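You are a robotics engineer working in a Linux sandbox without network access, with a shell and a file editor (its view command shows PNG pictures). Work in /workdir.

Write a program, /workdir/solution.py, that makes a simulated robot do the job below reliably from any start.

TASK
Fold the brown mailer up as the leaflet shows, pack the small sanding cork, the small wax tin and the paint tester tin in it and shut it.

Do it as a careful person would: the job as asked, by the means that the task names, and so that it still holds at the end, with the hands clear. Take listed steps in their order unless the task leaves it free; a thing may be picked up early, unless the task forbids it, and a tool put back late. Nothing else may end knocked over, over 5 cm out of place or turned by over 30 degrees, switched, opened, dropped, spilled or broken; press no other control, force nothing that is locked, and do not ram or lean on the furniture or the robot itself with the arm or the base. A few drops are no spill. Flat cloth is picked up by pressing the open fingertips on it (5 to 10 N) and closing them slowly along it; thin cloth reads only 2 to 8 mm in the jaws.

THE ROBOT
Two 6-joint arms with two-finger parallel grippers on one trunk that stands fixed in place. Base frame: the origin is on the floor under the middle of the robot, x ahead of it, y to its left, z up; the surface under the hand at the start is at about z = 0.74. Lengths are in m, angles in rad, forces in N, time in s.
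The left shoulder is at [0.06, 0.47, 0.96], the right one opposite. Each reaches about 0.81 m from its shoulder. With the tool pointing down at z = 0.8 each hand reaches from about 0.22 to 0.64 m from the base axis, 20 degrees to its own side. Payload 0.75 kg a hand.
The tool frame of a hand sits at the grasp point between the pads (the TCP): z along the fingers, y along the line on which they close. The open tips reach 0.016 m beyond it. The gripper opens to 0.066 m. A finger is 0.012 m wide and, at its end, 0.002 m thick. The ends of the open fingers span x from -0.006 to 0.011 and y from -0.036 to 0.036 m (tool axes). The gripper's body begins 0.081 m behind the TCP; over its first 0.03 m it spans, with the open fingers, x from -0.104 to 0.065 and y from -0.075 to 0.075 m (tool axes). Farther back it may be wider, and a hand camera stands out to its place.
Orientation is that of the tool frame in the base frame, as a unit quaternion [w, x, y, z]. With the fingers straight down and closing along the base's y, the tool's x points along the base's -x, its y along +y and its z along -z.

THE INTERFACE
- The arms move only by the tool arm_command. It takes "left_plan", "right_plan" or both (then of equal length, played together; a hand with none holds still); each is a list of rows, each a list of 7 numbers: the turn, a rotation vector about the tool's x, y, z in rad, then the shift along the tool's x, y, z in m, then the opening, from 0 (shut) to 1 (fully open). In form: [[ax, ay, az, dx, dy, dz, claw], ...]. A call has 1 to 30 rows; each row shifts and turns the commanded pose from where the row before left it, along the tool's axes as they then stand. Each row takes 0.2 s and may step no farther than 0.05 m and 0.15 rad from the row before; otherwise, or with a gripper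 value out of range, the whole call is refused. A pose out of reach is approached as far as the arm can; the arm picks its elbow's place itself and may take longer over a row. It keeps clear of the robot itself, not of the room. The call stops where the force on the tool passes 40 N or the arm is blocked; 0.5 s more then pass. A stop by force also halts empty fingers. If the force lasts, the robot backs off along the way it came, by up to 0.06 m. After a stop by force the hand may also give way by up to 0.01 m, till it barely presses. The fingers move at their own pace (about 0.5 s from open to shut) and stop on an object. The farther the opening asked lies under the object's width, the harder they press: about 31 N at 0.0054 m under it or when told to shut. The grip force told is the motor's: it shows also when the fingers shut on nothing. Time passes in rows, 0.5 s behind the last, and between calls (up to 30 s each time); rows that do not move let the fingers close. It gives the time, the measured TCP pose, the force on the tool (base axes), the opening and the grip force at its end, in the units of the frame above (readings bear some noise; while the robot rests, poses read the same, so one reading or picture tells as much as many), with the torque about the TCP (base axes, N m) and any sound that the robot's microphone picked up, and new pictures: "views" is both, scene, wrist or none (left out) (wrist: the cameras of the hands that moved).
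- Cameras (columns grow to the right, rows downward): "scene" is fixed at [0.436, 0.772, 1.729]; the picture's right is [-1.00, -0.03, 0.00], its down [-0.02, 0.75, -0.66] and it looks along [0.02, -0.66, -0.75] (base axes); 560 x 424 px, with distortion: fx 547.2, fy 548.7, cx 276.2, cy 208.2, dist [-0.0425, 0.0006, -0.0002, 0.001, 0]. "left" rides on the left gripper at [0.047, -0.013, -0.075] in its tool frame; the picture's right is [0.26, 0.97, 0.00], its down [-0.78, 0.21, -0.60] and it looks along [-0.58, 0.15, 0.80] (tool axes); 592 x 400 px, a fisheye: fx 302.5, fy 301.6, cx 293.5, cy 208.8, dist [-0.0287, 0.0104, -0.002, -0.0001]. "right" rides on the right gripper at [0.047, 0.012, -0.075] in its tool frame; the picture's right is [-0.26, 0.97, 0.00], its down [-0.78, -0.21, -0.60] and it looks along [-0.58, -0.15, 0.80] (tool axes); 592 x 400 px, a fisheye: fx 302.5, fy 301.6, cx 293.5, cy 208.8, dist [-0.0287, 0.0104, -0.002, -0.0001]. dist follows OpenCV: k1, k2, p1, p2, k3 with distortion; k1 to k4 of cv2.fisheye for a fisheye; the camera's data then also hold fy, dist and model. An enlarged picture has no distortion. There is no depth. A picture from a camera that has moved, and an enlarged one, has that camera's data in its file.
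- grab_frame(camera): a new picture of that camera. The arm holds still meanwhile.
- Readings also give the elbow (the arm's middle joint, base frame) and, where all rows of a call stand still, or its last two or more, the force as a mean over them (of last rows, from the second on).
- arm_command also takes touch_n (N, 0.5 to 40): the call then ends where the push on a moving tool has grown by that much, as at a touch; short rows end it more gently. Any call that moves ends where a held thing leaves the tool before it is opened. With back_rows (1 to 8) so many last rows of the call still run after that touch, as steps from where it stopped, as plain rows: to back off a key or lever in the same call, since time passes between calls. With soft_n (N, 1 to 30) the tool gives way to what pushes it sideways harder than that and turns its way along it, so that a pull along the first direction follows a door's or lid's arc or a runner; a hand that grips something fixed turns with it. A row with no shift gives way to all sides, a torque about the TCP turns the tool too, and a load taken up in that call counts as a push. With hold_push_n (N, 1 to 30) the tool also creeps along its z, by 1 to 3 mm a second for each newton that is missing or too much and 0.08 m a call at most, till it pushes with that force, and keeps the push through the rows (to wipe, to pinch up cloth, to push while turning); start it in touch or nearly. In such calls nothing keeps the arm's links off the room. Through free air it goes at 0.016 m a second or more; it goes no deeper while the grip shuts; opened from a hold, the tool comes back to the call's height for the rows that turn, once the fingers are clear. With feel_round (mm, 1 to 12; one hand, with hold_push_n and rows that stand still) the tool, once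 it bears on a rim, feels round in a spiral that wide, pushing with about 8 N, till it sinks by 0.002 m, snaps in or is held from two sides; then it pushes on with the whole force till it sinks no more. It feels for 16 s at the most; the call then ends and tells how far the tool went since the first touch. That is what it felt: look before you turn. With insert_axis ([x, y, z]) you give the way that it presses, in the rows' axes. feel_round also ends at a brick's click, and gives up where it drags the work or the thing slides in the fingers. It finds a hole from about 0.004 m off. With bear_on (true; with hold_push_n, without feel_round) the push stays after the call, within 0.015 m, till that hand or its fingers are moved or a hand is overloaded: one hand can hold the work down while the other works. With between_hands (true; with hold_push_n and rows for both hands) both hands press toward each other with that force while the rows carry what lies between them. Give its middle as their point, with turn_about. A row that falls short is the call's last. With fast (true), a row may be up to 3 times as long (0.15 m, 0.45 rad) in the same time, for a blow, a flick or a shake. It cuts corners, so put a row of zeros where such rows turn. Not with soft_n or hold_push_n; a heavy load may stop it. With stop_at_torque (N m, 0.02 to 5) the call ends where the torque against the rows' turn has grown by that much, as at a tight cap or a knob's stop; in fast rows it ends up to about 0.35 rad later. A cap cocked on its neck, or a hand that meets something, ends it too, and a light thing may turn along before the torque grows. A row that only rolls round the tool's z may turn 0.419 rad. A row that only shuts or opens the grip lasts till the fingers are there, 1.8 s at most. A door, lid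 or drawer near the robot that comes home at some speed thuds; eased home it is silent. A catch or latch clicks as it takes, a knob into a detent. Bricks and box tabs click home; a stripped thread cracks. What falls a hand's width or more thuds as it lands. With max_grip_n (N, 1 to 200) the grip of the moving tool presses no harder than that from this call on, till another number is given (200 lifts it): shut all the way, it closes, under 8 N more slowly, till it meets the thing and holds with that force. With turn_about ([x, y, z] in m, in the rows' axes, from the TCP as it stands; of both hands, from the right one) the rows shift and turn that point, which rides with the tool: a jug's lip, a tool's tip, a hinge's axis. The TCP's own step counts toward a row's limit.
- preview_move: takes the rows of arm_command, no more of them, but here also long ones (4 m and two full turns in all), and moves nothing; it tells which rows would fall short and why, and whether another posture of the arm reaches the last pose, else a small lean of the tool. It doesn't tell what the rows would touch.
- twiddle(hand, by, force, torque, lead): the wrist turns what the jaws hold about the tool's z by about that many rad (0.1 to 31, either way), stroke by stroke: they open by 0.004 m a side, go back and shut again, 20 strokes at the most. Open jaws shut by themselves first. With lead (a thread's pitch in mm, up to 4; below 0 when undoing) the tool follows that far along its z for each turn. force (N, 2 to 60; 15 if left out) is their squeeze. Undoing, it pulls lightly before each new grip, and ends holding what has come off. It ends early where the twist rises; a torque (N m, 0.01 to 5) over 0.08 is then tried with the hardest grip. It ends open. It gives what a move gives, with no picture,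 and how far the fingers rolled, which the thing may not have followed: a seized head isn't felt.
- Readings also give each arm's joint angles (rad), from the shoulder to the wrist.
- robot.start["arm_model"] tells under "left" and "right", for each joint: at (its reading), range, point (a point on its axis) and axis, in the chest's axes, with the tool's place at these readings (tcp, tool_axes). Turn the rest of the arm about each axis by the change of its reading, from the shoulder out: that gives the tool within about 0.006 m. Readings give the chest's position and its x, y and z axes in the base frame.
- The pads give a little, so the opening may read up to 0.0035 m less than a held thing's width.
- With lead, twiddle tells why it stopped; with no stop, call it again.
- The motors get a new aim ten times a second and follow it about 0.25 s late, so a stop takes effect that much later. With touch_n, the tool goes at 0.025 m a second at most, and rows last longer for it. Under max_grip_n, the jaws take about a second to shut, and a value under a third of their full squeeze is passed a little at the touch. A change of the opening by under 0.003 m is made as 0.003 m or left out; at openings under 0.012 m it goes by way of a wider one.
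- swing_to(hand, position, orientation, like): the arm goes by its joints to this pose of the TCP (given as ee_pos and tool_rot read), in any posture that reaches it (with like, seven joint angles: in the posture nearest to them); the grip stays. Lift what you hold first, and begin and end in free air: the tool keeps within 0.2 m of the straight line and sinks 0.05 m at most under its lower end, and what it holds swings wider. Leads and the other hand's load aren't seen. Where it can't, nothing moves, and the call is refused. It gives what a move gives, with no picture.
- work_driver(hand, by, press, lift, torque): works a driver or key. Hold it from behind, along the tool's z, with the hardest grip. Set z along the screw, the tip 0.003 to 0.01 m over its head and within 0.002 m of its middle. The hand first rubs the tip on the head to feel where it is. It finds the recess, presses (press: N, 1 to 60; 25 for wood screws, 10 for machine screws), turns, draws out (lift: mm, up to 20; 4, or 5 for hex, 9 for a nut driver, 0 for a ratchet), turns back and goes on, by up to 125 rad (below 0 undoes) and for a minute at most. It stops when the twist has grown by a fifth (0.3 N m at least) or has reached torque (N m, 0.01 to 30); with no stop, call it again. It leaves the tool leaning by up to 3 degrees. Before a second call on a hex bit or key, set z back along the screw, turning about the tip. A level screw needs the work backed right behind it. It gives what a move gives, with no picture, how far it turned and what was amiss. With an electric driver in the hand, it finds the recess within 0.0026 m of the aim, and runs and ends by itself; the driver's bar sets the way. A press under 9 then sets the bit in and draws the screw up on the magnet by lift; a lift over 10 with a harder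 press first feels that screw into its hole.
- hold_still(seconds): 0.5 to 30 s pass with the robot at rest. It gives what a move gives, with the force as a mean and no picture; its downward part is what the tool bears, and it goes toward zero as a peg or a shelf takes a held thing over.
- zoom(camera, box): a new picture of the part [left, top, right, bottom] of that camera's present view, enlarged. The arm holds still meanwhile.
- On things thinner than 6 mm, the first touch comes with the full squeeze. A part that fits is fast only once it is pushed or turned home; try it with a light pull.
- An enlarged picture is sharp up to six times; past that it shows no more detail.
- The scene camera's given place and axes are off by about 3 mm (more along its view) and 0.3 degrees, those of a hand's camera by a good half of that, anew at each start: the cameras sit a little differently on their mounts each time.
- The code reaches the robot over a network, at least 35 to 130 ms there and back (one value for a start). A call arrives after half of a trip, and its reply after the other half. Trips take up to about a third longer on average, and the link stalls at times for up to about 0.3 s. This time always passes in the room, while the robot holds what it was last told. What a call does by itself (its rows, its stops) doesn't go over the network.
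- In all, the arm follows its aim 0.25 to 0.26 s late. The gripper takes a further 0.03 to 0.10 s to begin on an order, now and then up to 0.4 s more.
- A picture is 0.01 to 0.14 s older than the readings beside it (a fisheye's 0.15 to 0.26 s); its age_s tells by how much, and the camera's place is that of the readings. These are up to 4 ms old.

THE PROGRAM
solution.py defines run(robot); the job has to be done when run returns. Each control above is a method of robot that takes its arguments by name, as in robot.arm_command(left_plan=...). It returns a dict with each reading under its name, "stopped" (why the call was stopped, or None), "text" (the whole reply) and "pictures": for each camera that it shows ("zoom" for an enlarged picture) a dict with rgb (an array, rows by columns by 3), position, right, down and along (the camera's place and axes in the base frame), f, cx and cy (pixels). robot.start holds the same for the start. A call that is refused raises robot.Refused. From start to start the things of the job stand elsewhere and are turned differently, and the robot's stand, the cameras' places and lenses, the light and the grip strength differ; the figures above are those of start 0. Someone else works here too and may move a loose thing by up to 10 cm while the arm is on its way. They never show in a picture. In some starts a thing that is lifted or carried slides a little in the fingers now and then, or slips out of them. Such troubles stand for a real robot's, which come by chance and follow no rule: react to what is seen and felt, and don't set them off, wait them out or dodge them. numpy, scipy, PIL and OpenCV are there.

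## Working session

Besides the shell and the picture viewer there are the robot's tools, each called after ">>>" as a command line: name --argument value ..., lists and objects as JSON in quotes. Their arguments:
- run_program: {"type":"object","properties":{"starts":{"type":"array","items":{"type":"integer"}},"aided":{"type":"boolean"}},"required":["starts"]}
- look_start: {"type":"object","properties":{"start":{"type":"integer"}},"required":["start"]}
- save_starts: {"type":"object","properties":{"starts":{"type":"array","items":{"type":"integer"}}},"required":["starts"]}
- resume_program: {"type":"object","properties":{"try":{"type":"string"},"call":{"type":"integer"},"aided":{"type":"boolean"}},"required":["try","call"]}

Start 0 reads:
t: 0.0
left_ee_pos: [0.3454, 0.6915, 0.9847]
left_tool_rot: [-0.011, -0.002, 1.0, -0.009]
left_ft_force: [-0.5, 0.0, 0.3]
left_torque: [-0.01, 0.02, -0.02]
left_width: 0.066
left_finger_force: 0.0
left_joint angles: [-0.658, 0.054, 0.0, 1.758, 0.0, 1.358, -0.656]
left_elbow: [0.12, 0.5162, 1.2561]
right_ee_pos: [0.3626, -0.2071, 1.0178]
right_tool_rot: [-0.005, -0.003, 1.0, -0.004]
right_ft_force: [-0.7, 0.0, 0.2]
right_torque: [0.0, 0.05, 0.03]
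right_width: 0.066
right_finger_force: 0.1
right_joint angles: [0.716, 0.154, 0.0, 1.517, 0.0, 1.485, 0.71]
right_elbow: [0.1391, -0.4011, 1.2469]
chest position: [0.0001, -0.0, 0.96]
chest axes: [[1.0, 0.0004, 0.0], [-0.0004, 1.0, 0.0], [0.0, 0.0, 1.0]]
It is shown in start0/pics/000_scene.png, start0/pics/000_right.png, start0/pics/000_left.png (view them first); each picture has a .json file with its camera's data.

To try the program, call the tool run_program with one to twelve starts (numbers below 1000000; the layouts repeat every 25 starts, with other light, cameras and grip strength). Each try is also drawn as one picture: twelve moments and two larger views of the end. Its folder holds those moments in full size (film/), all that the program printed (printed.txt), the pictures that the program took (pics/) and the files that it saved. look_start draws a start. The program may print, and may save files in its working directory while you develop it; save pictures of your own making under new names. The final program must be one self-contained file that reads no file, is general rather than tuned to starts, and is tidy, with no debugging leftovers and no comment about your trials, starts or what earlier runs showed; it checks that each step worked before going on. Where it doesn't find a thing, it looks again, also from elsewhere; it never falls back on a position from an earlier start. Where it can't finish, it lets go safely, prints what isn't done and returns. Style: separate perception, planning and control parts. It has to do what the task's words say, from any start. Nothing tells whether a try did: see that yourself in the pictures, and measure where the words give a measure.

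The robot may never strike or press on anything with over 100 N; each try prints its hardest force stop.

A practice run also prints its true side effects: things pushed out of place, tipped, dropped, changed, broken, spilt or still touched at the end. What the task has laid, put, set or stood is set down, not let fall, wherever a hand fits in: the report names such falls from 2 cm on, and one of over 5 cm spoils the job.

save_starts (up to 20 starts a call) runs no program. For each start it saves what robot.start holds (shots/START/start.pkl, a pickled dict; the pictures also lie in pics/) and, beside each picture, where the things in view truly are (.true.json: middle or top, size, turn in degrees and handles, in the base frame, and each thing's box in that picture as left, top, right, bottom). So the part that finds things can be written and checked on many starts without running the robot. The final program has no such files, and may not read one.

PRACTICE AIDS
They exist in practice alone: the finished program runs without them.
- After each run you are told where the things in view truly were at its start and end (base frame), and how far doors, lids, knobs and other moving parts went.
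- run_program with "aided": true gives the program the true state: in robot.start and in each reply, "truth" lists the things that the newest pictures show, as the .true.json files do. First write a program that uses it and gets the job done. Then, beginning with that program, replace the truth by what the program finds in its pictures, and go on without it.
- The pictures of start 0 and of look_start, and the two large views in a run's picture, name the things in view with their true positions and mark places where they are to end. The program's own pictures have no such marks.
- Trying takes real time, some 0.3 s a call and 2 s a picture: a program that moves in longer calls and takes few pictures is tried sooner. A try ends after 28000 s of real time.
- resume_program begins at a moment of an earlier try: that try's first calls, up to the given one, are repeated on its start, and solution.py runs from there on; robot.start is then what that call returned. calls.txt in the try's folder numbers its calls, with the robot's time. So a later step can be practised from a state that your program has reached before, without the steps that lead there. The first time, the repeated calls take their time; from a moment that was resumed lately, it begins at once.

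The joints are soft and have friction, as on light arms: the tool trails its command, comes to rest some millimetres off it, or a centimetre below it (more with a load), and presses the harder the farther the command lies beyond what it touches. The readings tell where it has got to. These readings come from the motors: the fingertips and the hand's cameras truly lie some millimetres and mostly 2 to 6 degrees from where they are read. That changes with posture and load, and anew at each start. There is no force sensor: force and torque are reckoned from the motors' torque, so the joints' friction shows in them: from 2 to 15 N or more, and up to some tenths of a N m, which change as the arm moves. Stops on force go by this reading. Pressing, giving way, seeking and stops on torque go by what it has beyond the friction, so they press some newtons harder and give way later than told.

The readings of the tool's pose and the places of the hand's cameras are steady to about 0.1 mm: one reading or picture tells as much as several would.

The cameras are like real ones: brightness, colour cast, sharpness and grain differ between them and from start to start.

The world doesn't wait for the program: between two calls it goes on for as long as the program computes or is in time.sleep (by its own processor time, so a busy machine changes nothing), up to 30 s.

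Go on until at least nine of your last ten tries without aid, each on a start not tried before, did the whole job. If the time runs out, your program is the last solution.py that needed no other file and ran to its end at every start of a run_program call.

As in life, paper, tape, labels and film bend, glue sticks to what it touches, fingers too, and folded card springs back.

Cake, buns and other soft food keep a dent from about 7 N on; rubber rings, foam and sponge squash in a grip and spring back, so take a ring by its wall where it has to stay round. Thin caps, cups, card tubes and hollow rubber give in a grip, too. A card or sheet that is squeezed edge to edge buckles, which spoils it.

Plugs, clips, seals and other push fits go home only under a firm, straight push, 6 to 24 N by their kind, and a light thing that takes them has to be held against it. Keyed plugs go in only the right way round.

```bash
cd /workdir; ls -laR . | head -60; cat start0/pics/*.json; nproc; free -g; python3 -V
```

```text
.:
total 16
drwxr-xr-x  4 agent agent 4096 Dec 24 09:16 .
drwxr-xr-x 22 root  root  4096 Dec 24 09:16 ..
drwxr-xr-x  2 agent agent 4096 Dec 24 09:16 pics
drwxr-xr-x  3 agent agent 4096 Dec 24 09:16 start0

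./pics:
total 8
drwxr-xr-x 2 agent agent 4096 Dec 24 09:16 .
drwxr-xr-x 4 agent agent 4096 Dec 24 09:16 ..

./start0:
total 12
drwxr-xr-x 3 agent agent 4096 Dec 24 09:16 .
drwxr-xr-x 4 agent agent 4096 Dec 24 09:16 ..
drwxr-xr-x 2 agent agent 4096 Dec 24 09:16 pics

./start0/pics:
total 928
drwxr-xr-x 2 agent agent   4096 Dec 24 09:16 .
drwxr-xr-x 3 agent agent   4096 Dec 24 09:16 ..
-rw-r--r-- 1 agent agent    275 Jan  1  1970 000_left.json
-rw-r--r-- 1 agent agent 284702 Jan  1  1970 000_left.png
-rw-r--r-- 1 agent agent    278 Jan  1  1970 000_right.json
-rw-r--r-- 1 agent agent 320392 Jan  1  1970 000_right.png
-rw-r--r-- 1 agent agent    272 Jan  1  1970 000_scene.json
-rw-r--r-- 1 agent agent 316208 Jan  1  1970 000_scene.png
{"position": [0.2995, 0.6799, 1.0622], "right": [-0.2604, 0.9654, -0.0114], "down": [0.7879, 0.2193, 0.5754], "along": [0.558, 0.1408, -0.8178], "f": 302.5, "cx": 293.5, "cy": 208.8, "fy": 301.6, "dist": [-0.0287, 0.0104, -0.002, -0.0001], "model": "fisheye", "age_s": 0.249}{"position": [0.3166, -0.1944, 1.0939], "right": [0.2505, 0.9681, -0.0112], "down": [0.7824, -0.1956, 0.5913], "along": [0.5702, -0.1568, -0.8064], "f": 302.5, "cx": 293.5, "cy": 208.8, "fy": 301.6, "dist": [-0.0287, 0.0104, -0.002, -0.0001], "model": "fisheye", "age_s": 0.192}{"position": [0.436, 0.772, 1.729], "right": [-0.9995, -0.0307, 0.0], "down": [-0.023, 0.7492, -0.662], "along": [0.0203, -0.6617, -0.7495], "f": 547.2, "cx": 276.2, "cy": 208.2, "fy": 548.7, "dist": [-0.0425, 0.0006, -0.0002, 0.001, 0], "model": "radial", "age_s": 0.099}2
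               total        used        free      shared  buff/cache   available
Mem:               3           0           3           0           0           3
Swap:              0           0           0
Python 3.13.15
```

View /workdir/start0/pics/000_scene.png

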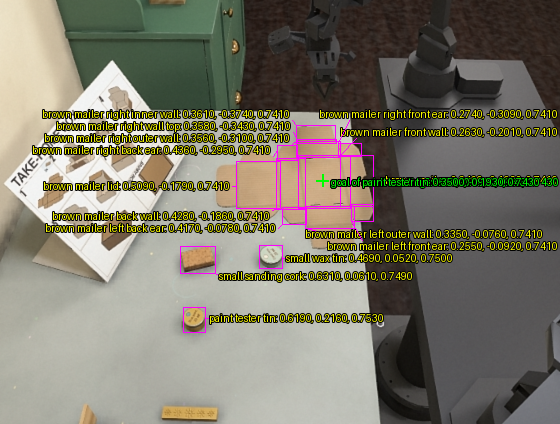

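View /workdir/start0/pics/000_right.png

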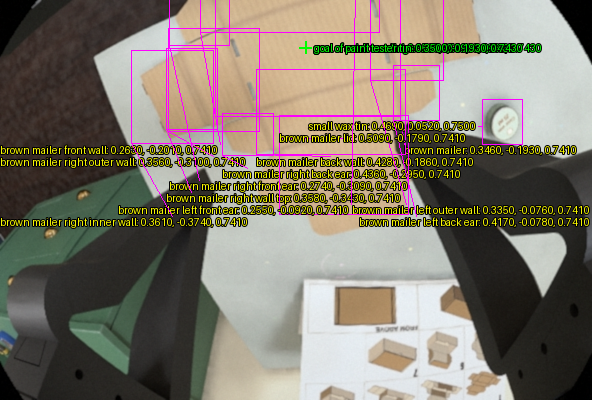

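View /workdir/start0/pics/000_left.png

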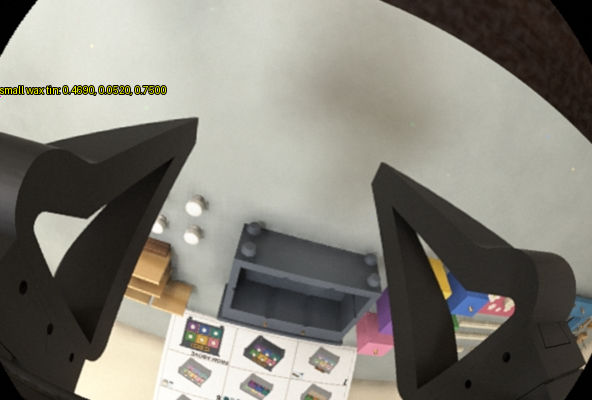

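>>> save_starts --starts '[0,1,2,3,4,5,6,7,8,9,10,11]'

```text
shots/0: start.pkl, pics/000_scene.true.json, pics/000_right.true.json, pics/000_left.true.json
shots/1: start.pkl, pics/000_scene.true.json, pics/000_right.true.json, pics/000_left.true.json
shots/2: start.pkl, pics/000_scene.true.json, pics/000_right.true.json, pics/000_left.true.json
shots/3: start.pkl, pics/000_scene.true.json, pics/000_right.true.json, pics/000_left.true.json
shots/4: start.pkl, pics/000_scene.true.json, pics/000_right.true.json, pics/000_left.true.json
shots/5: start.pkl, pics/000_scene.true.json, pics/000_right.true.json, pics/000_left.true.json
shots/6: start.pkl, pics/000_scene.true.json, pics/000_right.true.json, pics/000_left.true.json
shots/7: start.pkl, pics/000_scene.true.json, pics/000_right.true.json, pics/000_left.true.json
shots/8: start.pkl, pics/000_scene.true.json, pics/000_right.true.json, pics/000_left.true.json
shots/9: start.pkl, pics/000_scene.true.json, pics/000_right.true.json, pics/000_left.true.json
shots/10: start.pkl, pics/000_scene.true.json, pics/000_right.true.json, pics/000_left.true.json
shots/11: start.pkl, pics/000_scene.true.json, pics/000_right.true.json, pics/000_left.true.json
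```

```bash
cd /workdir; ls shots/0 shots/0/pics; python3 -c "
import json
d=json.load(open('shots/0/pics/000_scene.true.json'))
for x in (d if isinstance(d,list) else d.items()): print(x)
import pickle
s=pickle.load(open('shots/0/start.pkl','rb'))
for k,v in s.items():
    if k!='pictures': print(k,':',v)
for k,v in s['pictures'].items(): print(k,{a:(b if a!='rgb' else b.shape) for a,b in v.items()})
"; pip list 2>/dev/null
```

```text
shots/0:
pics
start.pkl

shots/0/pics:
000_left.json
000_left.png
000_left.true.json
000_right.json
000_right.png
000_right.true.json
000_scene.json
000_scene.png
000_scene.true.json
('time_s', 0.0)
('things', [{'name': 'brown mailer', 'centre': [0.346, -0.193, 0.741], 'size': [0.176, 0.108, 0.003], 'yaw': -85.0, 'tilt': 0, 'foot_top_z': [0.74, 0.743], 'box': [298, 155, 350, 208]}, {'name': 'small sanding cork', 'centre': [0.631, 0.061, 0.749], 'size': [0.044, 0.068, 0.019], 'yaw': 108.0, 'tilt': 0, 'foot_top_z': [0.74, 0.759], 'box': [180, 246, 215, 273]}, {'name': 'brown mailer inside', 'top': [0.35, -0.193, 0.743], 'size': [0.132, 0.081], 'yaw': -85.0}, {'name': 'small wax tin', 'centre': [0.469, 0.052, 0.75], 'size': [0.05, 0.05, 0.02], 'yaw': -54.0, 'tilt': 0, 'foot_top_z': [0.74, 0.76], 'box': [259, 245, 282, 268]}, {'name': 'paint tester tin', 'centre': [0.619, 0.216, 0.753], 'size': [0.044, 0.044, 0.026], 'yaw': -112.0, 'tilt': 0, 'foot_top_z': [0.74, 0.766], 'box': [183, 307, 205, 332]}, {'name': 'brown mailer back wall', 'centre': [0.428, -0.186, 0.741], 'moves': 'turns', 'axis': [0.09, -1.0, 0.0], 'pivot': [0.399, -0.189, 0.741], 'now': -0.0, 'shut_open': [90.0, 0.0], 'box': [276, 158, 305, 209]}, {'name': 'brown mailer front wall', 'centre': [0.263, -0.201, 0.741], 'moves': 'turns', 'axis': [-0.09, 1.0, 0.0], 'pivot': [0.292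, -0.198, 0.741], 'now': -0.0, 'shut_open': [90.0, 0.0], 'box': [340, 155, 373, 206]}, {'name': 'brown mailer right outer wall', 'centre': [0.356, -0.31, 0.741], 'moves': 'turns', 'axis': [-1.0, -0.09, 0.0], 'pivot': [0.353, -0.281, 0.741], 'now': -0.0, 'shut_open': [90.0, 0.0], 'box': [296, 141, 340, 157]}, {'name': 'brown mailer right back ear', 'centre': [0.436, -0.295, 0.741], 'handles': [[0.434, -0.313, 0.741]], 'moves': 'turns', 'axis': [-1.0, -0.09, 0.0], 'pivot': [0.436, -0.271, 0.741], 'now': 0.0, 'shut_open': [90.0, 0.0], 'box': [277, 145, 297, 160]}, {'name': 'brown mailer right front ear', 'centre': [0.274, -0.309, 0.741], 'handles': [[0.279, -0.327, 0.741]], 'moves': 'turns', 'axis': [-1.0, -0.09, 0.0], 'pivot': [0.269, -0.285, 0.741], 'now': -0.0, 'shut_open': [90.0, 0.0], 'box': [338, 143, 361, 156]}, {'name': 'brown mailer right wall top', 'centre': [0.358, -0.343, 0.741], 'moves': 'turns', 'axis': [-1.0, -0.09, 0.0], 'pivot': [0.358, -0.339, 0.741], 'now': 0.0, 'shut_open': [90.0, 0.0], 'box': [297, 139, 336, 143]}, {'name': 'brown mailer left outer wall', 'centre': [0.335, -0.076, 0.741], 'moves': 'turns', 'axis': [1.0, 0.09, 0.0], 'pivot': [0.338, -0.105, 0.741], 'now': -0.0, 'shut_open': [90.0, 0.0], 'box': [305, 206, 354, 228]}, {'name': 'brown mailer left back ear', 'centre': [0.417, -0.078, 0.741], 'handles': [[0.412, -0.06, 0.741]], 'moves': 'turns', 'axis': [1.0, 0.09, 0.0], 'pivot': [0.422, -0.102, 0.741], 'now': 0.0, 'shut_open': [90.0, 0.0], 'box': [282, 207, 306, 224]}, {'name': 'brown mailer lid', 'centre': [0.509, -0.179, 0.741], 'moves': 'turns', 'axis': [0.09, -1.0, 0.0], 'pivot': [0.457, -0.184, 0.741], 'now': -0.0, 'shut_open': [90.0, 0.0], 'box': [236, 161, 280, 208]}, {'name': 'brown mailer left front ear', 'centre': [0.255, -0.092, 0.741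], 'handles': [[0.257, -0.074, 0.741]], 'moves': 'turns', 'axis': [1.0, 0.09, 0.0], 'pivot': [0.255, -0.116, 0.741], 'now': -0.0, 'shut_open': [90.0, 0.0], 'box': [351, 204, 373, 221]}, {'name': 'brown mailer right inner wall', 'centre': [0.361, -0.374, 0.741], 'handles': [[0.363, -0.395, 0.741]], 'moves': 'turns', 'axis': [-1.0, -0.09, 0.0], 'pivot': [0.359, -0.346, 0.741], 'now': 0.0, 'shut_open': [90.0, 0.0], 'box': [296, 125, 335, 141]}])
stopped : None
text : t: 0.0
left_ee_pos: [0.3454, 0.6915, 0.9847]
left_tool_rot: [-0.011, -0.002, 1.0, -0.009]
left_ft_force: [-0.5, 0.0, 0.3]
left_torque: [-0.01, 0.02, -0.02]
left_width: 0.066
left_finger_force: 0.0
left_joint angles: [-0.658, 0.054, 0.0, 1.758, 0.0, 1.358, -0.656]
left_elbow: [0.12, 0.5162, 1.2561]
right_ee_pos: [0.3626, -0.2071, 1.0178]
right_tool_rot: [-0.005, -0.003, 1.0, -0.004]
right_ft_force: [-0.7, 0.0, 0.2]
right_torque: [0.0, 0.05, 0.03]
right_width: 0.066
right_finger_force: 0.1
right_joint angles: [0.716, 0.154, 0.0, 1.517, 0.0, 1.485, 0.71]
right_elbow: [0.1391, -0.4011, 1.2469]
chest position: [0.0001, -0.0, 0.96]
chest axes: [[1.0, 0.0004, 0.0], [-0.0004, 1.0, 0.0], [0.0, 0.0, 1.0]]
t : 0.0
left_ee_pos : [0.3454, 0.6915, 0.9847]
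left_tool_rot : [-0.011, -0.002, 1.0, -0.009]
left_ft_force : [-0.5, 0.0, 0.3]
left_torque : [-0.01, 0.02, -0.02]
left_width : 0.066
left_finger_force : 0.0
left_joint angles : [-0.658, 0.054, 0.0, 1.758, 0.0, 1.358, -0.656]
left_elbow : [0.12, 0.5162, 1.2561]
right_ee_pos : [0.3626, -0.2071, 1.0178]
right_tool_rot : [-0.005, -0.003, 1.0, -0.004]
right_ft_force : [-0.7, 0.0, 0.2]
right_torque : [0.0, 0.05, 0.03]
right_width : 0.066
right_finger_force : 0.1
right_joint angles : [0.716, 0.154, 0.0, 1.517, 0.0, 1.485, 0.71]
right_elbow : [0.1391, -0.4011, 1.2469]
chest position : [0.0001, -0.0, 0.96]
chest axes : [[1.0, 0.0004, 0.0], [-0.0004, 1.0, 0.0], [0.0, 0.0, 1.0]]
arm_model : {'left': {'at': [-0.65869, 0.05463, 0.0, 1.75807, -0.00035, 1.35769, -0.65572], 'range': [[-3.05433, 3.05433], [-1.81514, 1.22173], [0.0, 0.0], [0.03491, 3.10669], [-3.05433, 3.05433], [-1.8326, 2.19911], [-3.05433, 3.05433]], 'point': [[0.06, 0.47, -0.048], [0.06, 0.47, 0.0], [0.06, 0.47, 0.0], [0.12, 0.5164, 0.2963], [0.2735, 0.6353, 0.2484], [0.3503, 0.6947, 0.2244], [0.3479, 0.6929, 0.1197]], 'axis': [[0.0, 0.0, -1.0], [-0.6121, 0.7908, 0.0], [0.0, 0.0, 0.0], [-0.6121, 0.7908, 0.0], [-0.7677, -0.5942, 0.2397], [-0.612, 0.7909, 0.0004], [0.0231, 0.0174, 0.9996]], 'slides': [False, False, False, False, False, False, False], 'tcp': [0.3458, 0.6912, 0.0247], 'tool_axes': [[-0.9997, -0.0035, 0.0224], [-0.0039, 0.9998, -0.0174], [-0.0223, -0.0174, -0.9996]]}, 'right': {'at': [0.71524, 0.15307, 0.0, 1.51721, 0.00035, 1.48475, 0.70983], 'range': [[-3.05433, 3.05433], [-1.81514, 1.22173], [0.0, 0.0], [0.03491, 3.10669], [-3.05433, 3.05433], [-1.8326, 2.19911], [-3.05433, 3.05433]], 'point': [[0.06, -0.47, -0.0481], [0.06, -0.47, 0.0], [0.06, -0.47, 0.0], [0.139, -0.4014, 0.2874], [0.2892, -0.2709, 0.2675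], [0.3643, -0.2056, 0.2576], [0.3632, -0.2065, 0.1528]], 'axis': [[0.0, 0.0, 1.0], [-0.6558, 0.7549, 0.0], [0.0, 0.0, 0.0], [-0.6558, 0.7549, 0.0], [0.7512, 0.6526, -0.0994], [-0.6558, 0.7549, 0.0003], [-0.0104, -0.0086, -0.9999]], 'slides': [False, False, False, False, False, False, False], 'tcp': [0.3623, -0.2073, 0.0578], 'tool_axes': [[-0.9999, -0.0046, 0.0096], [-0.0047, 1.0, -0.0086], [-0.0096, -0.0086, -0.9999]]}}
scene {'position': array([0.436, 0.772, 1.729]), 'right': array([-0.9995, -0.0307,  0.    ]), 'down': array([-0.023 ,  0.7492, -0.662 ]), 'along': array([ 0.0203, -0.6617, -0.7495]), 'f': 547.2, 'cx': 276.2, 'cy': 208.2, 'fy': 548.7, 'dist': array([-0.0425,  0.0006, -0.0002,  0.001 ,  0.    ]), 'model': 'radial', 'age_s': 0.099, 'rgb': (424, 560, 3)}
right {'position': array([ 0.3166, -0.1944,  1.0939]), 'right': array([ 0.2505,  0.9681, -0.0112]), 'down': array([ 0.7824, -0.1956,  0.5913]), 'along': array([ 0.5702, -0.1568, -0.8064]), 'f': 302.5, 'cx': 293.5, 'cy': 208.8, 'fy': 301.6, 'dist': array([-0.0287,  0.0104, -0.002 , -0.0001]), 'model': 'fisheye', 'age_s': 0.192, 'rgb': (400, 592, 3)}
left {'position': array([0.2995, 0.6799, 1.0622]), 'right': array([-0.2604,  0.9654, -0.0114]), 'down': array([0.7879, 0.2193, 0.5754]), 'along': array([ 0.558 ,  0.1408, -0.8178]), 'f': 302.5, 'cx': 293.5, 'cy': 208.8, 'fy': 301.6, 'dist': array([-0.0287,  0.0104, -0.002 , -0.0001]), 'model': 'fisheye', 'age_s': 0.249, 'rgb': (400, 592, 3)}
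```

>>> save_starts --starts '[12,13,14,15,16,17,18,19,20,21,22,23,24]'

```text
shots/12: start.pkl, pics/000_scene.true.json, pics/000_right.true.json, pics/000_left.true.json
shots/13: start.pkl, pics/000_scene.true.json, pics/000_right.true.json, pics/000_left.true.json
shots/14: start.pkl, pics/000_scene.true.json, pics/000_right.true.json, pics/000_left.true.json
shots/15: start.pkl, pics/000_scene.true.json, pics/000_right.true.json, pics/000_left.true.json
shots/16: start.pkl, pics/000_scene.true.json, pics/000_right.true.json, pics/000_left.true.json
shots/17: start.pkl, pics/000_scene.true.json, pics/000_right.true.json, pics/000_left.true.json
shots/18: start.pkl, pics/000_scene.true.json, pics/000_right.true.json, pics/000_left.true.json
shots/19: start.pkl, pics/000_scene.true.json, pics/000_right.true.json, pics/000_left.true.json
shots/20: start.pkl, pics/000_scene.true.json, pics/000_right.true.json, pics/000_left.true.json
shots/21: start.pkl, pics/000_scene.true.json, pics/000_right.true.json, pics/000_left.true.json
shots/22: start.pkl, pics/000_scene.true.json, pics/000_right.true.json, pics/000_left.true.json
shots/23: start.pkl, pics/000_scene.true.json, pics/000_right.true.json, pics/000_left.true.json
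shots/24: start.pkl, pics/000_scene.true.json, pics/000_right.true.json, pics/000_left.true.json
```

```bash
cd /workdir; mkdir -p tools view; cat > tools/mont.py <<'E'
import pickle, numpy as np, json
from PIL import Image, ImageDraw
ims=[]
for s in range(25):
    d=pickle.load(open(f'shots/{s}/start.pkl','rb'))
    im=Image.fromarray(d['pictures']['scene']['rgb']); ImageDraw.Draw(im).text((5,5),str(s),fill=(255,0,0))
    ims.append(im)
    th={}
    for c in ('scene','left','right'):
        for t in json.load(open(f'shots/{s}/pics/000_{c}.true.json'))['things']: th[t['name']]=t
    print(s,'cam',d['pictures']['scene']['position'],im.size,'chest',d['chest position'],'L',d['left_ee_pos'],'R',d['right_ee_pos'], d['arm_model']['left']['point'][1],d['arm_model']['right']['point'][1])
    for n,t in th.items():
        if 'size' in t and 'centre' in t: print('    ',n,t['centre'],t['size'],t['yaw'])
for k in range(3):
    M=Image.new('RGB',(560*3,424*3))
    for i,im in enumerate(ims[k*9:k*9+9]): M.paste(im,((i%3)*560,(i//3)*424))
    M.save(f'view/m{k}.png')
E
python3 tools/mont.py; python3 -c "import cv2,scipy,numpy;print(cv2.__version__,scipy.__version__,numpy.__version__)"; python3 -c "import matplotlib" 
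```

```text
0 cam [0.436 0.772 1.729] (560, 424) chest [0.0001, -0.0, 0.96] L [0.3454, 0.6915, 0.9847] R [0.3626, -0.2071, 1.0178] [0.06, 0.47, 0.0] [0.06, -0.47, 0.0]
     brown mailer [0.346, -0.193, 0.741] [0.176, 0.108, 0.003] -85.0
     small sanding cork [0.631, 0.061, 0.749] [0.044, 0.068, 0.019] 108.0
     small wax tin [0.469, 0.052, 0.75] [0.05, 0.05, 0.02] -54.0
     paint tester tin [0.619, 0.216, 0.753] [0.044, 0.044, 0.026] -112.0
1 cam [ 0.1117 -0.5945  1.5792] (560, 424) chest [0.0002, -0.0001, 0.9598] L [0.357, 0.2168, 1.0503] R [0.2801, -0.0693, 1.0486] [0.06, 0.47, 0.0] [0.06, -0.47, 0.0]
     brown mailer [0.375, -0.088, 0.742] [0.176, 0.108, 0.003] -144.0
     small sanding cork [0.295, 0.214, 0.749] [0.044, 0.068, 0.019] 107.0
     small wax tin [0.441, 0.224, 0.75] [0.05, 0.05, 0.02] -126.0
     paint tester tin [0.59, 0.232, 0.753] [0.044, 0.044, 0.026] -109.0
2 cam [ 0.3546 -0.5525  1.5305] (560, 424) chest [-0.0001, -0.0001, 0.9599] L [0.3145, 0.1623, 1.0719] R [0.3367, -0.1045, 1.0354] [0.06, 0.47, 0.0] [0.06, -0.47, 0.0]
     brown mailer [0.301, -0.124, 0.741] [0.176, 0.108, 0.003] -65.0
     small sanding cork [0.541, 0.229, 0.749] [0.044, 0.068, 0.019] 46.0
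     small wax tin [0.304, 0.237, 0.75] [0.05, 0.05, 0.02] -99.0
     paint tester tin [0.487, 0.127, 0.753] [0.044, 0.044, 0.026] 10.0
3 cam [ 0.2499 -0.7643  1.3474] (560, 424) chest [0.0, 0.0, 0.9601] L [0.3225, 0.1444, 1.0235] R [0.3675, -0.1969, 0.9947] [0.06, 0.47, 0.0] [0.06, -0.47, 0.0]
     brown mailer [0.398, -0.101, 0.741] [0.176, 0.108, 0.003] -116.0
     small sanding cork [0.458, 0.174, 0.749] [0.044, 0.068, 0.019] -173.0
     small wax tin [0.284, 0.09, 0.75] [0.05, 0.05, 0.02] -121.0
     paint tester tin [0.576, 0.023, 0.753] [0.044, 0.044, 0.026] -50.0
4 cam [ 0.2755 -0.906   1.42  ] (560, 424) chest [-0.0001, -0.0002, 0.9601] L [0.3503, 0.0306, 0.9838] R [0.3517, -0.2242, 1.0206] [0.06, 0.47, 0.0] [0.06, -0.47, 0.0]
     brown mailer [0.493, -0.242, 0.741] [0.176, 0.108, 0.003] -123.0
     small sanding cork [0.36, -0.024, 0.749] [0.044, 0.068, 0.019] 122.0
     small wax tin [0.326, 0.1, 0.75] [0.05, 0.05, 0.02] 162.0
     paint tester tin [0.533, 0.014, 0.753] [0.044, 0.044, 0.026] -138.0
5 cam [ 0.3872 -0.7378  1.3911] (560, 424) chest [-0.0, -0.0001, 0.9601] L [0.3624, 0.2074, 1.0403] R [0.3307, -0.1222, 0.9879] [0.06, 0.47, 0.0] [0.06, -0.47, 0.0]
     brown mailer [0.327, -0.082, 0.741] [0.176, 0.108, 0.003] -101.0
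     small sanding cork [0.454, 0.026, 0.752] [0.044, 0.068, 0.019] -174.0
     small wax tin [0.504, 0.224, 0.75] [0.05, 0.05, 0.02] 89.0
     paint tester tin [0.364, 0.197, 0.753] [0.044, 0.044, 0.026] 173.0
6 cam [0.163  0.6025 1.4337] (560, 424) chest [0.0002, 0.0002, 0.9601] L [0.3222, 0.1453, 1.0493] R [0.3299, -0.1239, 0.9901] [0.06, 0.47, 0.0] [0.06, -0.47, 0.0]
     brown mailer [0.355, -0.141, 0.742] [0.176, 0.108, 0.003] -100.0
     small sanding cork [0.571, 0.206, 0.749] [0.044, 0.068, 0.019] 54.0
     small wax tin [0.295, 0.119, 0.75] [0.05, 0.05, 0.02] 48.0
     paint tester tin [0.406, 0.202, 0.753] [0.044, 0.044, 0.026] 51.0
7 cam [0.1956 0.897  1.672 ] (560, 424) chest [0.0, -0.0, 0.9601] L [0.3224, 0.143, 0.9937] R [0.3048, -0.1786, 1.0736] [0.06, 0.47, 0.0] [0.06, -0.47, 0.0]
     brown mailer [0.406, -0.163, 0.741] [0.176, 0.108, 0.003] -101.0
     small sanding cork [0.456, 0.106, 0.749] [0.044, 0.068, 0.019] -136.0
     small wax tin [0.328, 0.172, 0.75] [0.05, 0.05, 0.02] 156.0
     paint tester tin [0.34, 0.067, 0.753] [0.044, 0.044, 0.026] 9.0
8 cam [ 0.0988 -0.7979  1.3667] (560, 424) chest [0.0001, 0.0, 0.9601] L [0.3757, 0.181, 0.9797] R [0.3406, -0.0901, 1.0141] [0.06, 0.47, 0.0] [0.06, -0.47, 0.0]
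     brown mailer [0.234, -0.098, 0.741] [0.176, 0.108, 0.003] -89.0
     small sanding cork [0.332, 0.101, 0.749] [0.044, 0.068, 0.019] 11.0
     small wax tin [0.422, 0.166, 0.75] [0.05, 0.05, 0.02] -149.0
     paint tester tin [0.444, 0.245, 0.753] [0.044, 0.044, 0.026] 75.0
9 cam [ 0.1758 -0.8632  1.3443] (560, 424) chest [0.0001, -0.0002, 0.9601] L [0.3524, 0.0138, 1.0224] R [0.3853, -0.3784, 1.0032] [0.06, 0.47, 0.0] [0.06, -0.47, 0.0]
     brown mailer [0.33, -0.315, 0.742] [0.176, 0.108, 0.003] -67.0
     small sanding cork [0.294, 0.206, 0.749] [0.044, 0.068, 0.019] 86.0
     small wax tin [0.316, 0.032, 0.75] [0.05, 0.05, 0.02] 12.0
     paint tester tin [0.497, -0.028, 0.753] [0.044, 0.044, 0.026] -148.0
10 cam [0.0487 1.3275 1.7341] (560, 424) chest [0.0001, 0.0001, 0.9599] L [0.3406, 0.2413, 1.0417] R [0.2856, -0.0397, 1.0536] [0.06, 0.47, 0.0] [0.06, -0.47, 0.0]
     brown mailer [0.355, -0.033, 0.741] [0.176, 0.108, 0.003] -123.0
     small sanding cork [0.558, 0.206, 0.749] [0.044, 0.068, 0.019] -113.0
     small wax tin [0.305, 0.241, 0.75] [0.05, 0.05, 0.02] -161.0
     paint tester tin [0.427, 0.221, 0.753] [0.044, 0.044, 0.026] -166.0
11 cam [0.2773 0.6941 1.3358] (560, 424) chest [0.0001, 0.0, 0.9601] L [0.3746, 0.1832, 1.003] R [0.327, -0.1317, 1.0227] [0.06, 0.47, 0.0] [0.06, -0.47, 0.0]
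     brown mailer [0.326, -0.136, 0.741] [0.176, 0.108, 0.003] -72.0
     small sanding cork [0.311, 0.147, 0.749] [0.044, 0.068, 0.019] 27.0
     small wax tin [0.283, 0.026, 0.753] [0.05, 0.05, 0.02] -12.0
     paint tester tin [0.408, 0.154, 0.753] [0.044, 0.044, 0.026] 133.0
12 cam [0.1768 0.7195 1.3655] (560, 424) chest [0.0001, -0.0001, 0.9599] L [0.3444, 0.2367, 1.0266] R [0.3446, -0.0755, 1.0255] [0.06, 0.47, 0.0] [0.06, -0.47, 0.0]
     brown mailer [0.306, -0.081, 0.741] [0.176, 0.108, 0.003] -89.0
     small sanding cork [0.571, 0.224, 0.749] [0.044, 0.068, 0.019] 0.0
     small wax tin [0.425, 0.131, 0.75] [0.05, 0.05, 0.02] -33.0
     paint tester tin [0.31, 0.177, 0.753] [0.044, 0.044, 0.026] 143.0
13 cam [ 0.2448 -0.782   1.3788] (560, 424) chest [0.0002, -0.0, 0.9601] L [0.3402, 0.0928, 0.9897] R [0.339, -0.2434, 1.0729] [0.06, 0.47, 0.0] [0.06, -0.47, 0.0]
     brown mailer [0.339, -0.198, 0.741] [0.176, 0.108, 0.003] -111.0
     small sanding cork [0.589, -0.052, 0.749] [0.044, 0.068, 0.019] 103.0
     small wax tin [0.517, 0.192, 0.75] [0.05, 0.05, 0.02] 44.0
     paint tester tin [0.311, 0.108, 0.753] [0.044, 0.044, 0.026] 125.0
14 cam [ 0.342  -0.9632  1.7356] (560, 424) chest [0.0001, 0.0, 0.96] L [0.3494, 0.0432, 0.968] R [0.3368, -0.2476, 1.0033] [0.06, 0.47, 0.0] [0.06, -0.47, 0.0]
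     brown mailer [0.382, -0.235, 0.741] [0.176, 0.108, 0.003] -105.0
     small sanding cork [0.576, -0.106, 0.749] [0.044, 0.068, 0.019] 88.0
     small wax tin [0.484, 0.21, 0.75] [0.05, 0.05, 0.02] 5.0
     paint tester tin [0.519, 0.034, 0.753] [0.044, 0.044, 0.026] -16.0
15 cam [ 0.1624 -0.974   1.5999] (560, 424) chest [-0.0001, 0.0001, 0.9599] L [0.3488, 0.3222, 1.0757] R [0.2866, -0.0324, 1.0493] [0.06, 0.47, 0.0] [0.06, -0.47, 0.0]
     brown mailer [0.259, -0.007, 0.741] [0.176, 0.108, 0.003] -102.0
     small sanding cork [0.466, 0.323, 0.749] [0.044, 0.068, 0.019] 36.0
     small wax tin [0.436, 0.17, 0.75] [0.05, 0.05, 0.02] -92.0
     paint tester tin [0.314, 0.268, 0.753] [0.044, 0.044, 0.026] -6.0
16 cam [-0.2591 -0.7002  2.1803] (560, 424) chest [-0.0002, -0.0001, 0.9602] L [0.4777, 0.3257, 0.9857] R [0.2818, -0.0629, 1.0596] [0.06, 0.47, 0.0] [0.06, -0.47, 0.0]
     brown mailer [0.372, 0.006, 0.742] [0.176, 0.108, 0.003] -123.0
     small sanding cork [0.471, 0.314, 0.749] [0.044, 0.068, 0.019] -48.0
     small wax tin [0.53, 0.134, 0.752] [0.05, 0.05, 0.02] -47.0
     paint tester tin [0.323, 0.217, 0.753] [0.044, 0.044, 0.026] 171.0
     gilt ornament [0.555, 0.505, 0.746] [0.1, 0.022, 0.012] 0.0
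17 cam [0.2679 0.797  1.3829] (560, 424) chest [0.0002, -0.0, 0.9599] L [0.3711, 0.1907, 1.0176] R [0.2716, -0.0973, 1.0677] [0.06, 0.47, 0.0] [0.06, -0.47, 0.0]
     brown mailer [0.343, -0.159, 0.741] [0.176, 0.108, 0.003] -60.0
     small sanding cork [0.371, 0.151, 0.749] [0.044, 0.068, 0.019] -135.0
     small wax tin [0.503, 0.277, 0.75] [0.05, 0.05, 0.02] -179.0
     paint tester tin [0.322, 0.234, 0.753] [0.044, 0.044, 0.026] 2.0
18 cam [ 0.2222 -1.1179  1.5624] (560, 424) chest [-0.0001, -0.0001, 0.9598] L [0.3399, 0.095, 1.0434] R [0.3512, -0.2253, 1.0304] [0.06, 0.47, 0.0] [0.06, -0.47, 0.0]
     brown mailer [0.391, -0.201, 0.741] [0.176, 0.108, 0.003] -114.0
     small sanding cork [0.383, 0.15, 0.749] [0.044, 0.068, 0.019] 175.0
     small wax tin [0.42, 0.07, 0.75] [0.05, 0.05, 0.02] -179.0
     paint tester tin [0.531, 0.098, 0.753] [0.044, 0.044, 0.026] -56.0
19 cam [ 0.5364 -0.6507  1.4257] (560, 424) chest [-0.0001, 0.0, 0.9601] L [0.4228, 0.3032, 1.0391] R [0.3521, -0.015, 0.9799] [0.06, 0.47, 0.0] [0.06, -0.47, 0.0]
     brown mailer [0.297, -0.059, 0.741] [0.176, 0.108, 0.003] -90.0
     small sanding cork [0.324, 0.331, 0.749] [0.044, 0.068, 0.019] 111.0
     small wax tin [0.401, 0.208, 0.75] [0.05, 0.05, 0.02] 74.0
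     paint tester tin [0.493, 0.274, 0.753] [0.044, 0.044, 0.026] -133.0
20 cam [ 0.0885 -0.7128  1.5348] (560, 424) chest [0.0001, -0.0001, 0.96] L [0.3381, 0.0992, 1.0017] R [0.3224, -0.1437, 0.9973] [0.06, 0.47, 0.0] [0.06, -0.47, 0.0]
     brown mailer [0.399, -0.178, 0.741] [0.176, 0.108, 0.003] -128.0
     small sanding cork [0.375, 0.121, 0.749] [0.044, 0.068, 0.019] -2.0
     small wax tin [0.506, 0.077, 0.75] [0.05, 0.05, 0.02] -153.0
     paint tester tin [0.277, 0.132, 0.753] [0.044, 0.044, 0.026] -132.0
21 cam [ 0.2231 -0.7615  1.4107] (560, 424) chest [0.0002, 0.0, 0.9599] L [0.3153, 0.1594, 1.028] R [0.3264, -0.1342, 1.007] [0.06, 0.47, 0.0] [0.06, -0.47, 0.0]
     brown mailer [0.415, -0.153, 0.742] [0.176, 0.108, 0.003] -175.0
     small sanding cork [0.412, 0.106, 0.749] [0.044, 0.068, 0.019] 56.0
     small wax tin [0.311, 0.18, 0.75] [0.05, 0.05, 0.02] 62.0
     paint tester tin [0.422, 0.195, 0.753] [0.044, 0.044, 0.026] 126.0
22 cam [0.1203 0.6489 1.4912] (560, 424) chest [-0.0001, -0.0001, 0.9602] L [0.321, 0.2674, 1.0455] R [0.3465, -0.0656, 1.0216] [0.06, 0.47, 0.0] [0.06, -0.47, 0.0]
     brown mailer [0.339, -0.079, 0.742] [0.176, 0.108, 0.003] -51.0
     small sanding cork [0.352, 0.291, 0.749] [0.044, 0.068, 0.019] -104.0
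     small wax tin [0.464, 0.269, 0.75] [0.05, 0.05, 0.02] -168.0
     paint tester tin [0.629, 0.189, 0.753] [0.044, 0.044, 0.026] 5.0
23 cam [0.4671 0.6946 1.3429] (560, 424) chest [-0.0001, 0.0001, 0.9599] L [0.3118, 0.1666, 1.0673] R [0.3408, -0.0917, 1.0307] [0.06, 0.47, 0.0] [0.06, -0.47, 0.0]
     brown mailer [0.448, -0.099, 0.742] [0.176, 0.108, 0.003] 132.0
     small sanding cork [0.575, 0.098, 0.749] [0.044, 0.068, 0.019] -85.0
     small wax tin [0.301, 0.217, 0.75] [0.05, 0.05, 0.02] -56.0
     paint tester tin [0.389, 0.148, 0.753] [0.044, 0.044, 0.026] 45.0
24 cam [ 0.3446 -0.6028  1.5483] (560, 424) chest [0.0002, -0.0, 0.9599] L [0.3817, 0.1665, 0.9784] R [0.2769, -0.0806, 1.055] [0.06, 0.47, 0.0] [0.06, -0.47, 0.0]
     brown mailer [0.424, -0.118, 0.742] [0.176, 0.108, 0.003] 178.0
     small sanding cork [0.47, 0.074, 0.749] [0.044, 0.068, 0.019] -117.0
     small wax tin [0.506, 0.216, 0.75] [0.05, 0.05, 0.02] -59.0
     paint tester tin [0.332, 0.167, 0.753] [0.044, 0.044, 0.026] 177.0
4.12.0 1.16.1 2.3.5Traceback (most recent call last):
  File "<string>", line 1, in <module>
    import matplotlib
ModuleNotFoundError: No module named 'matplotlib'
```

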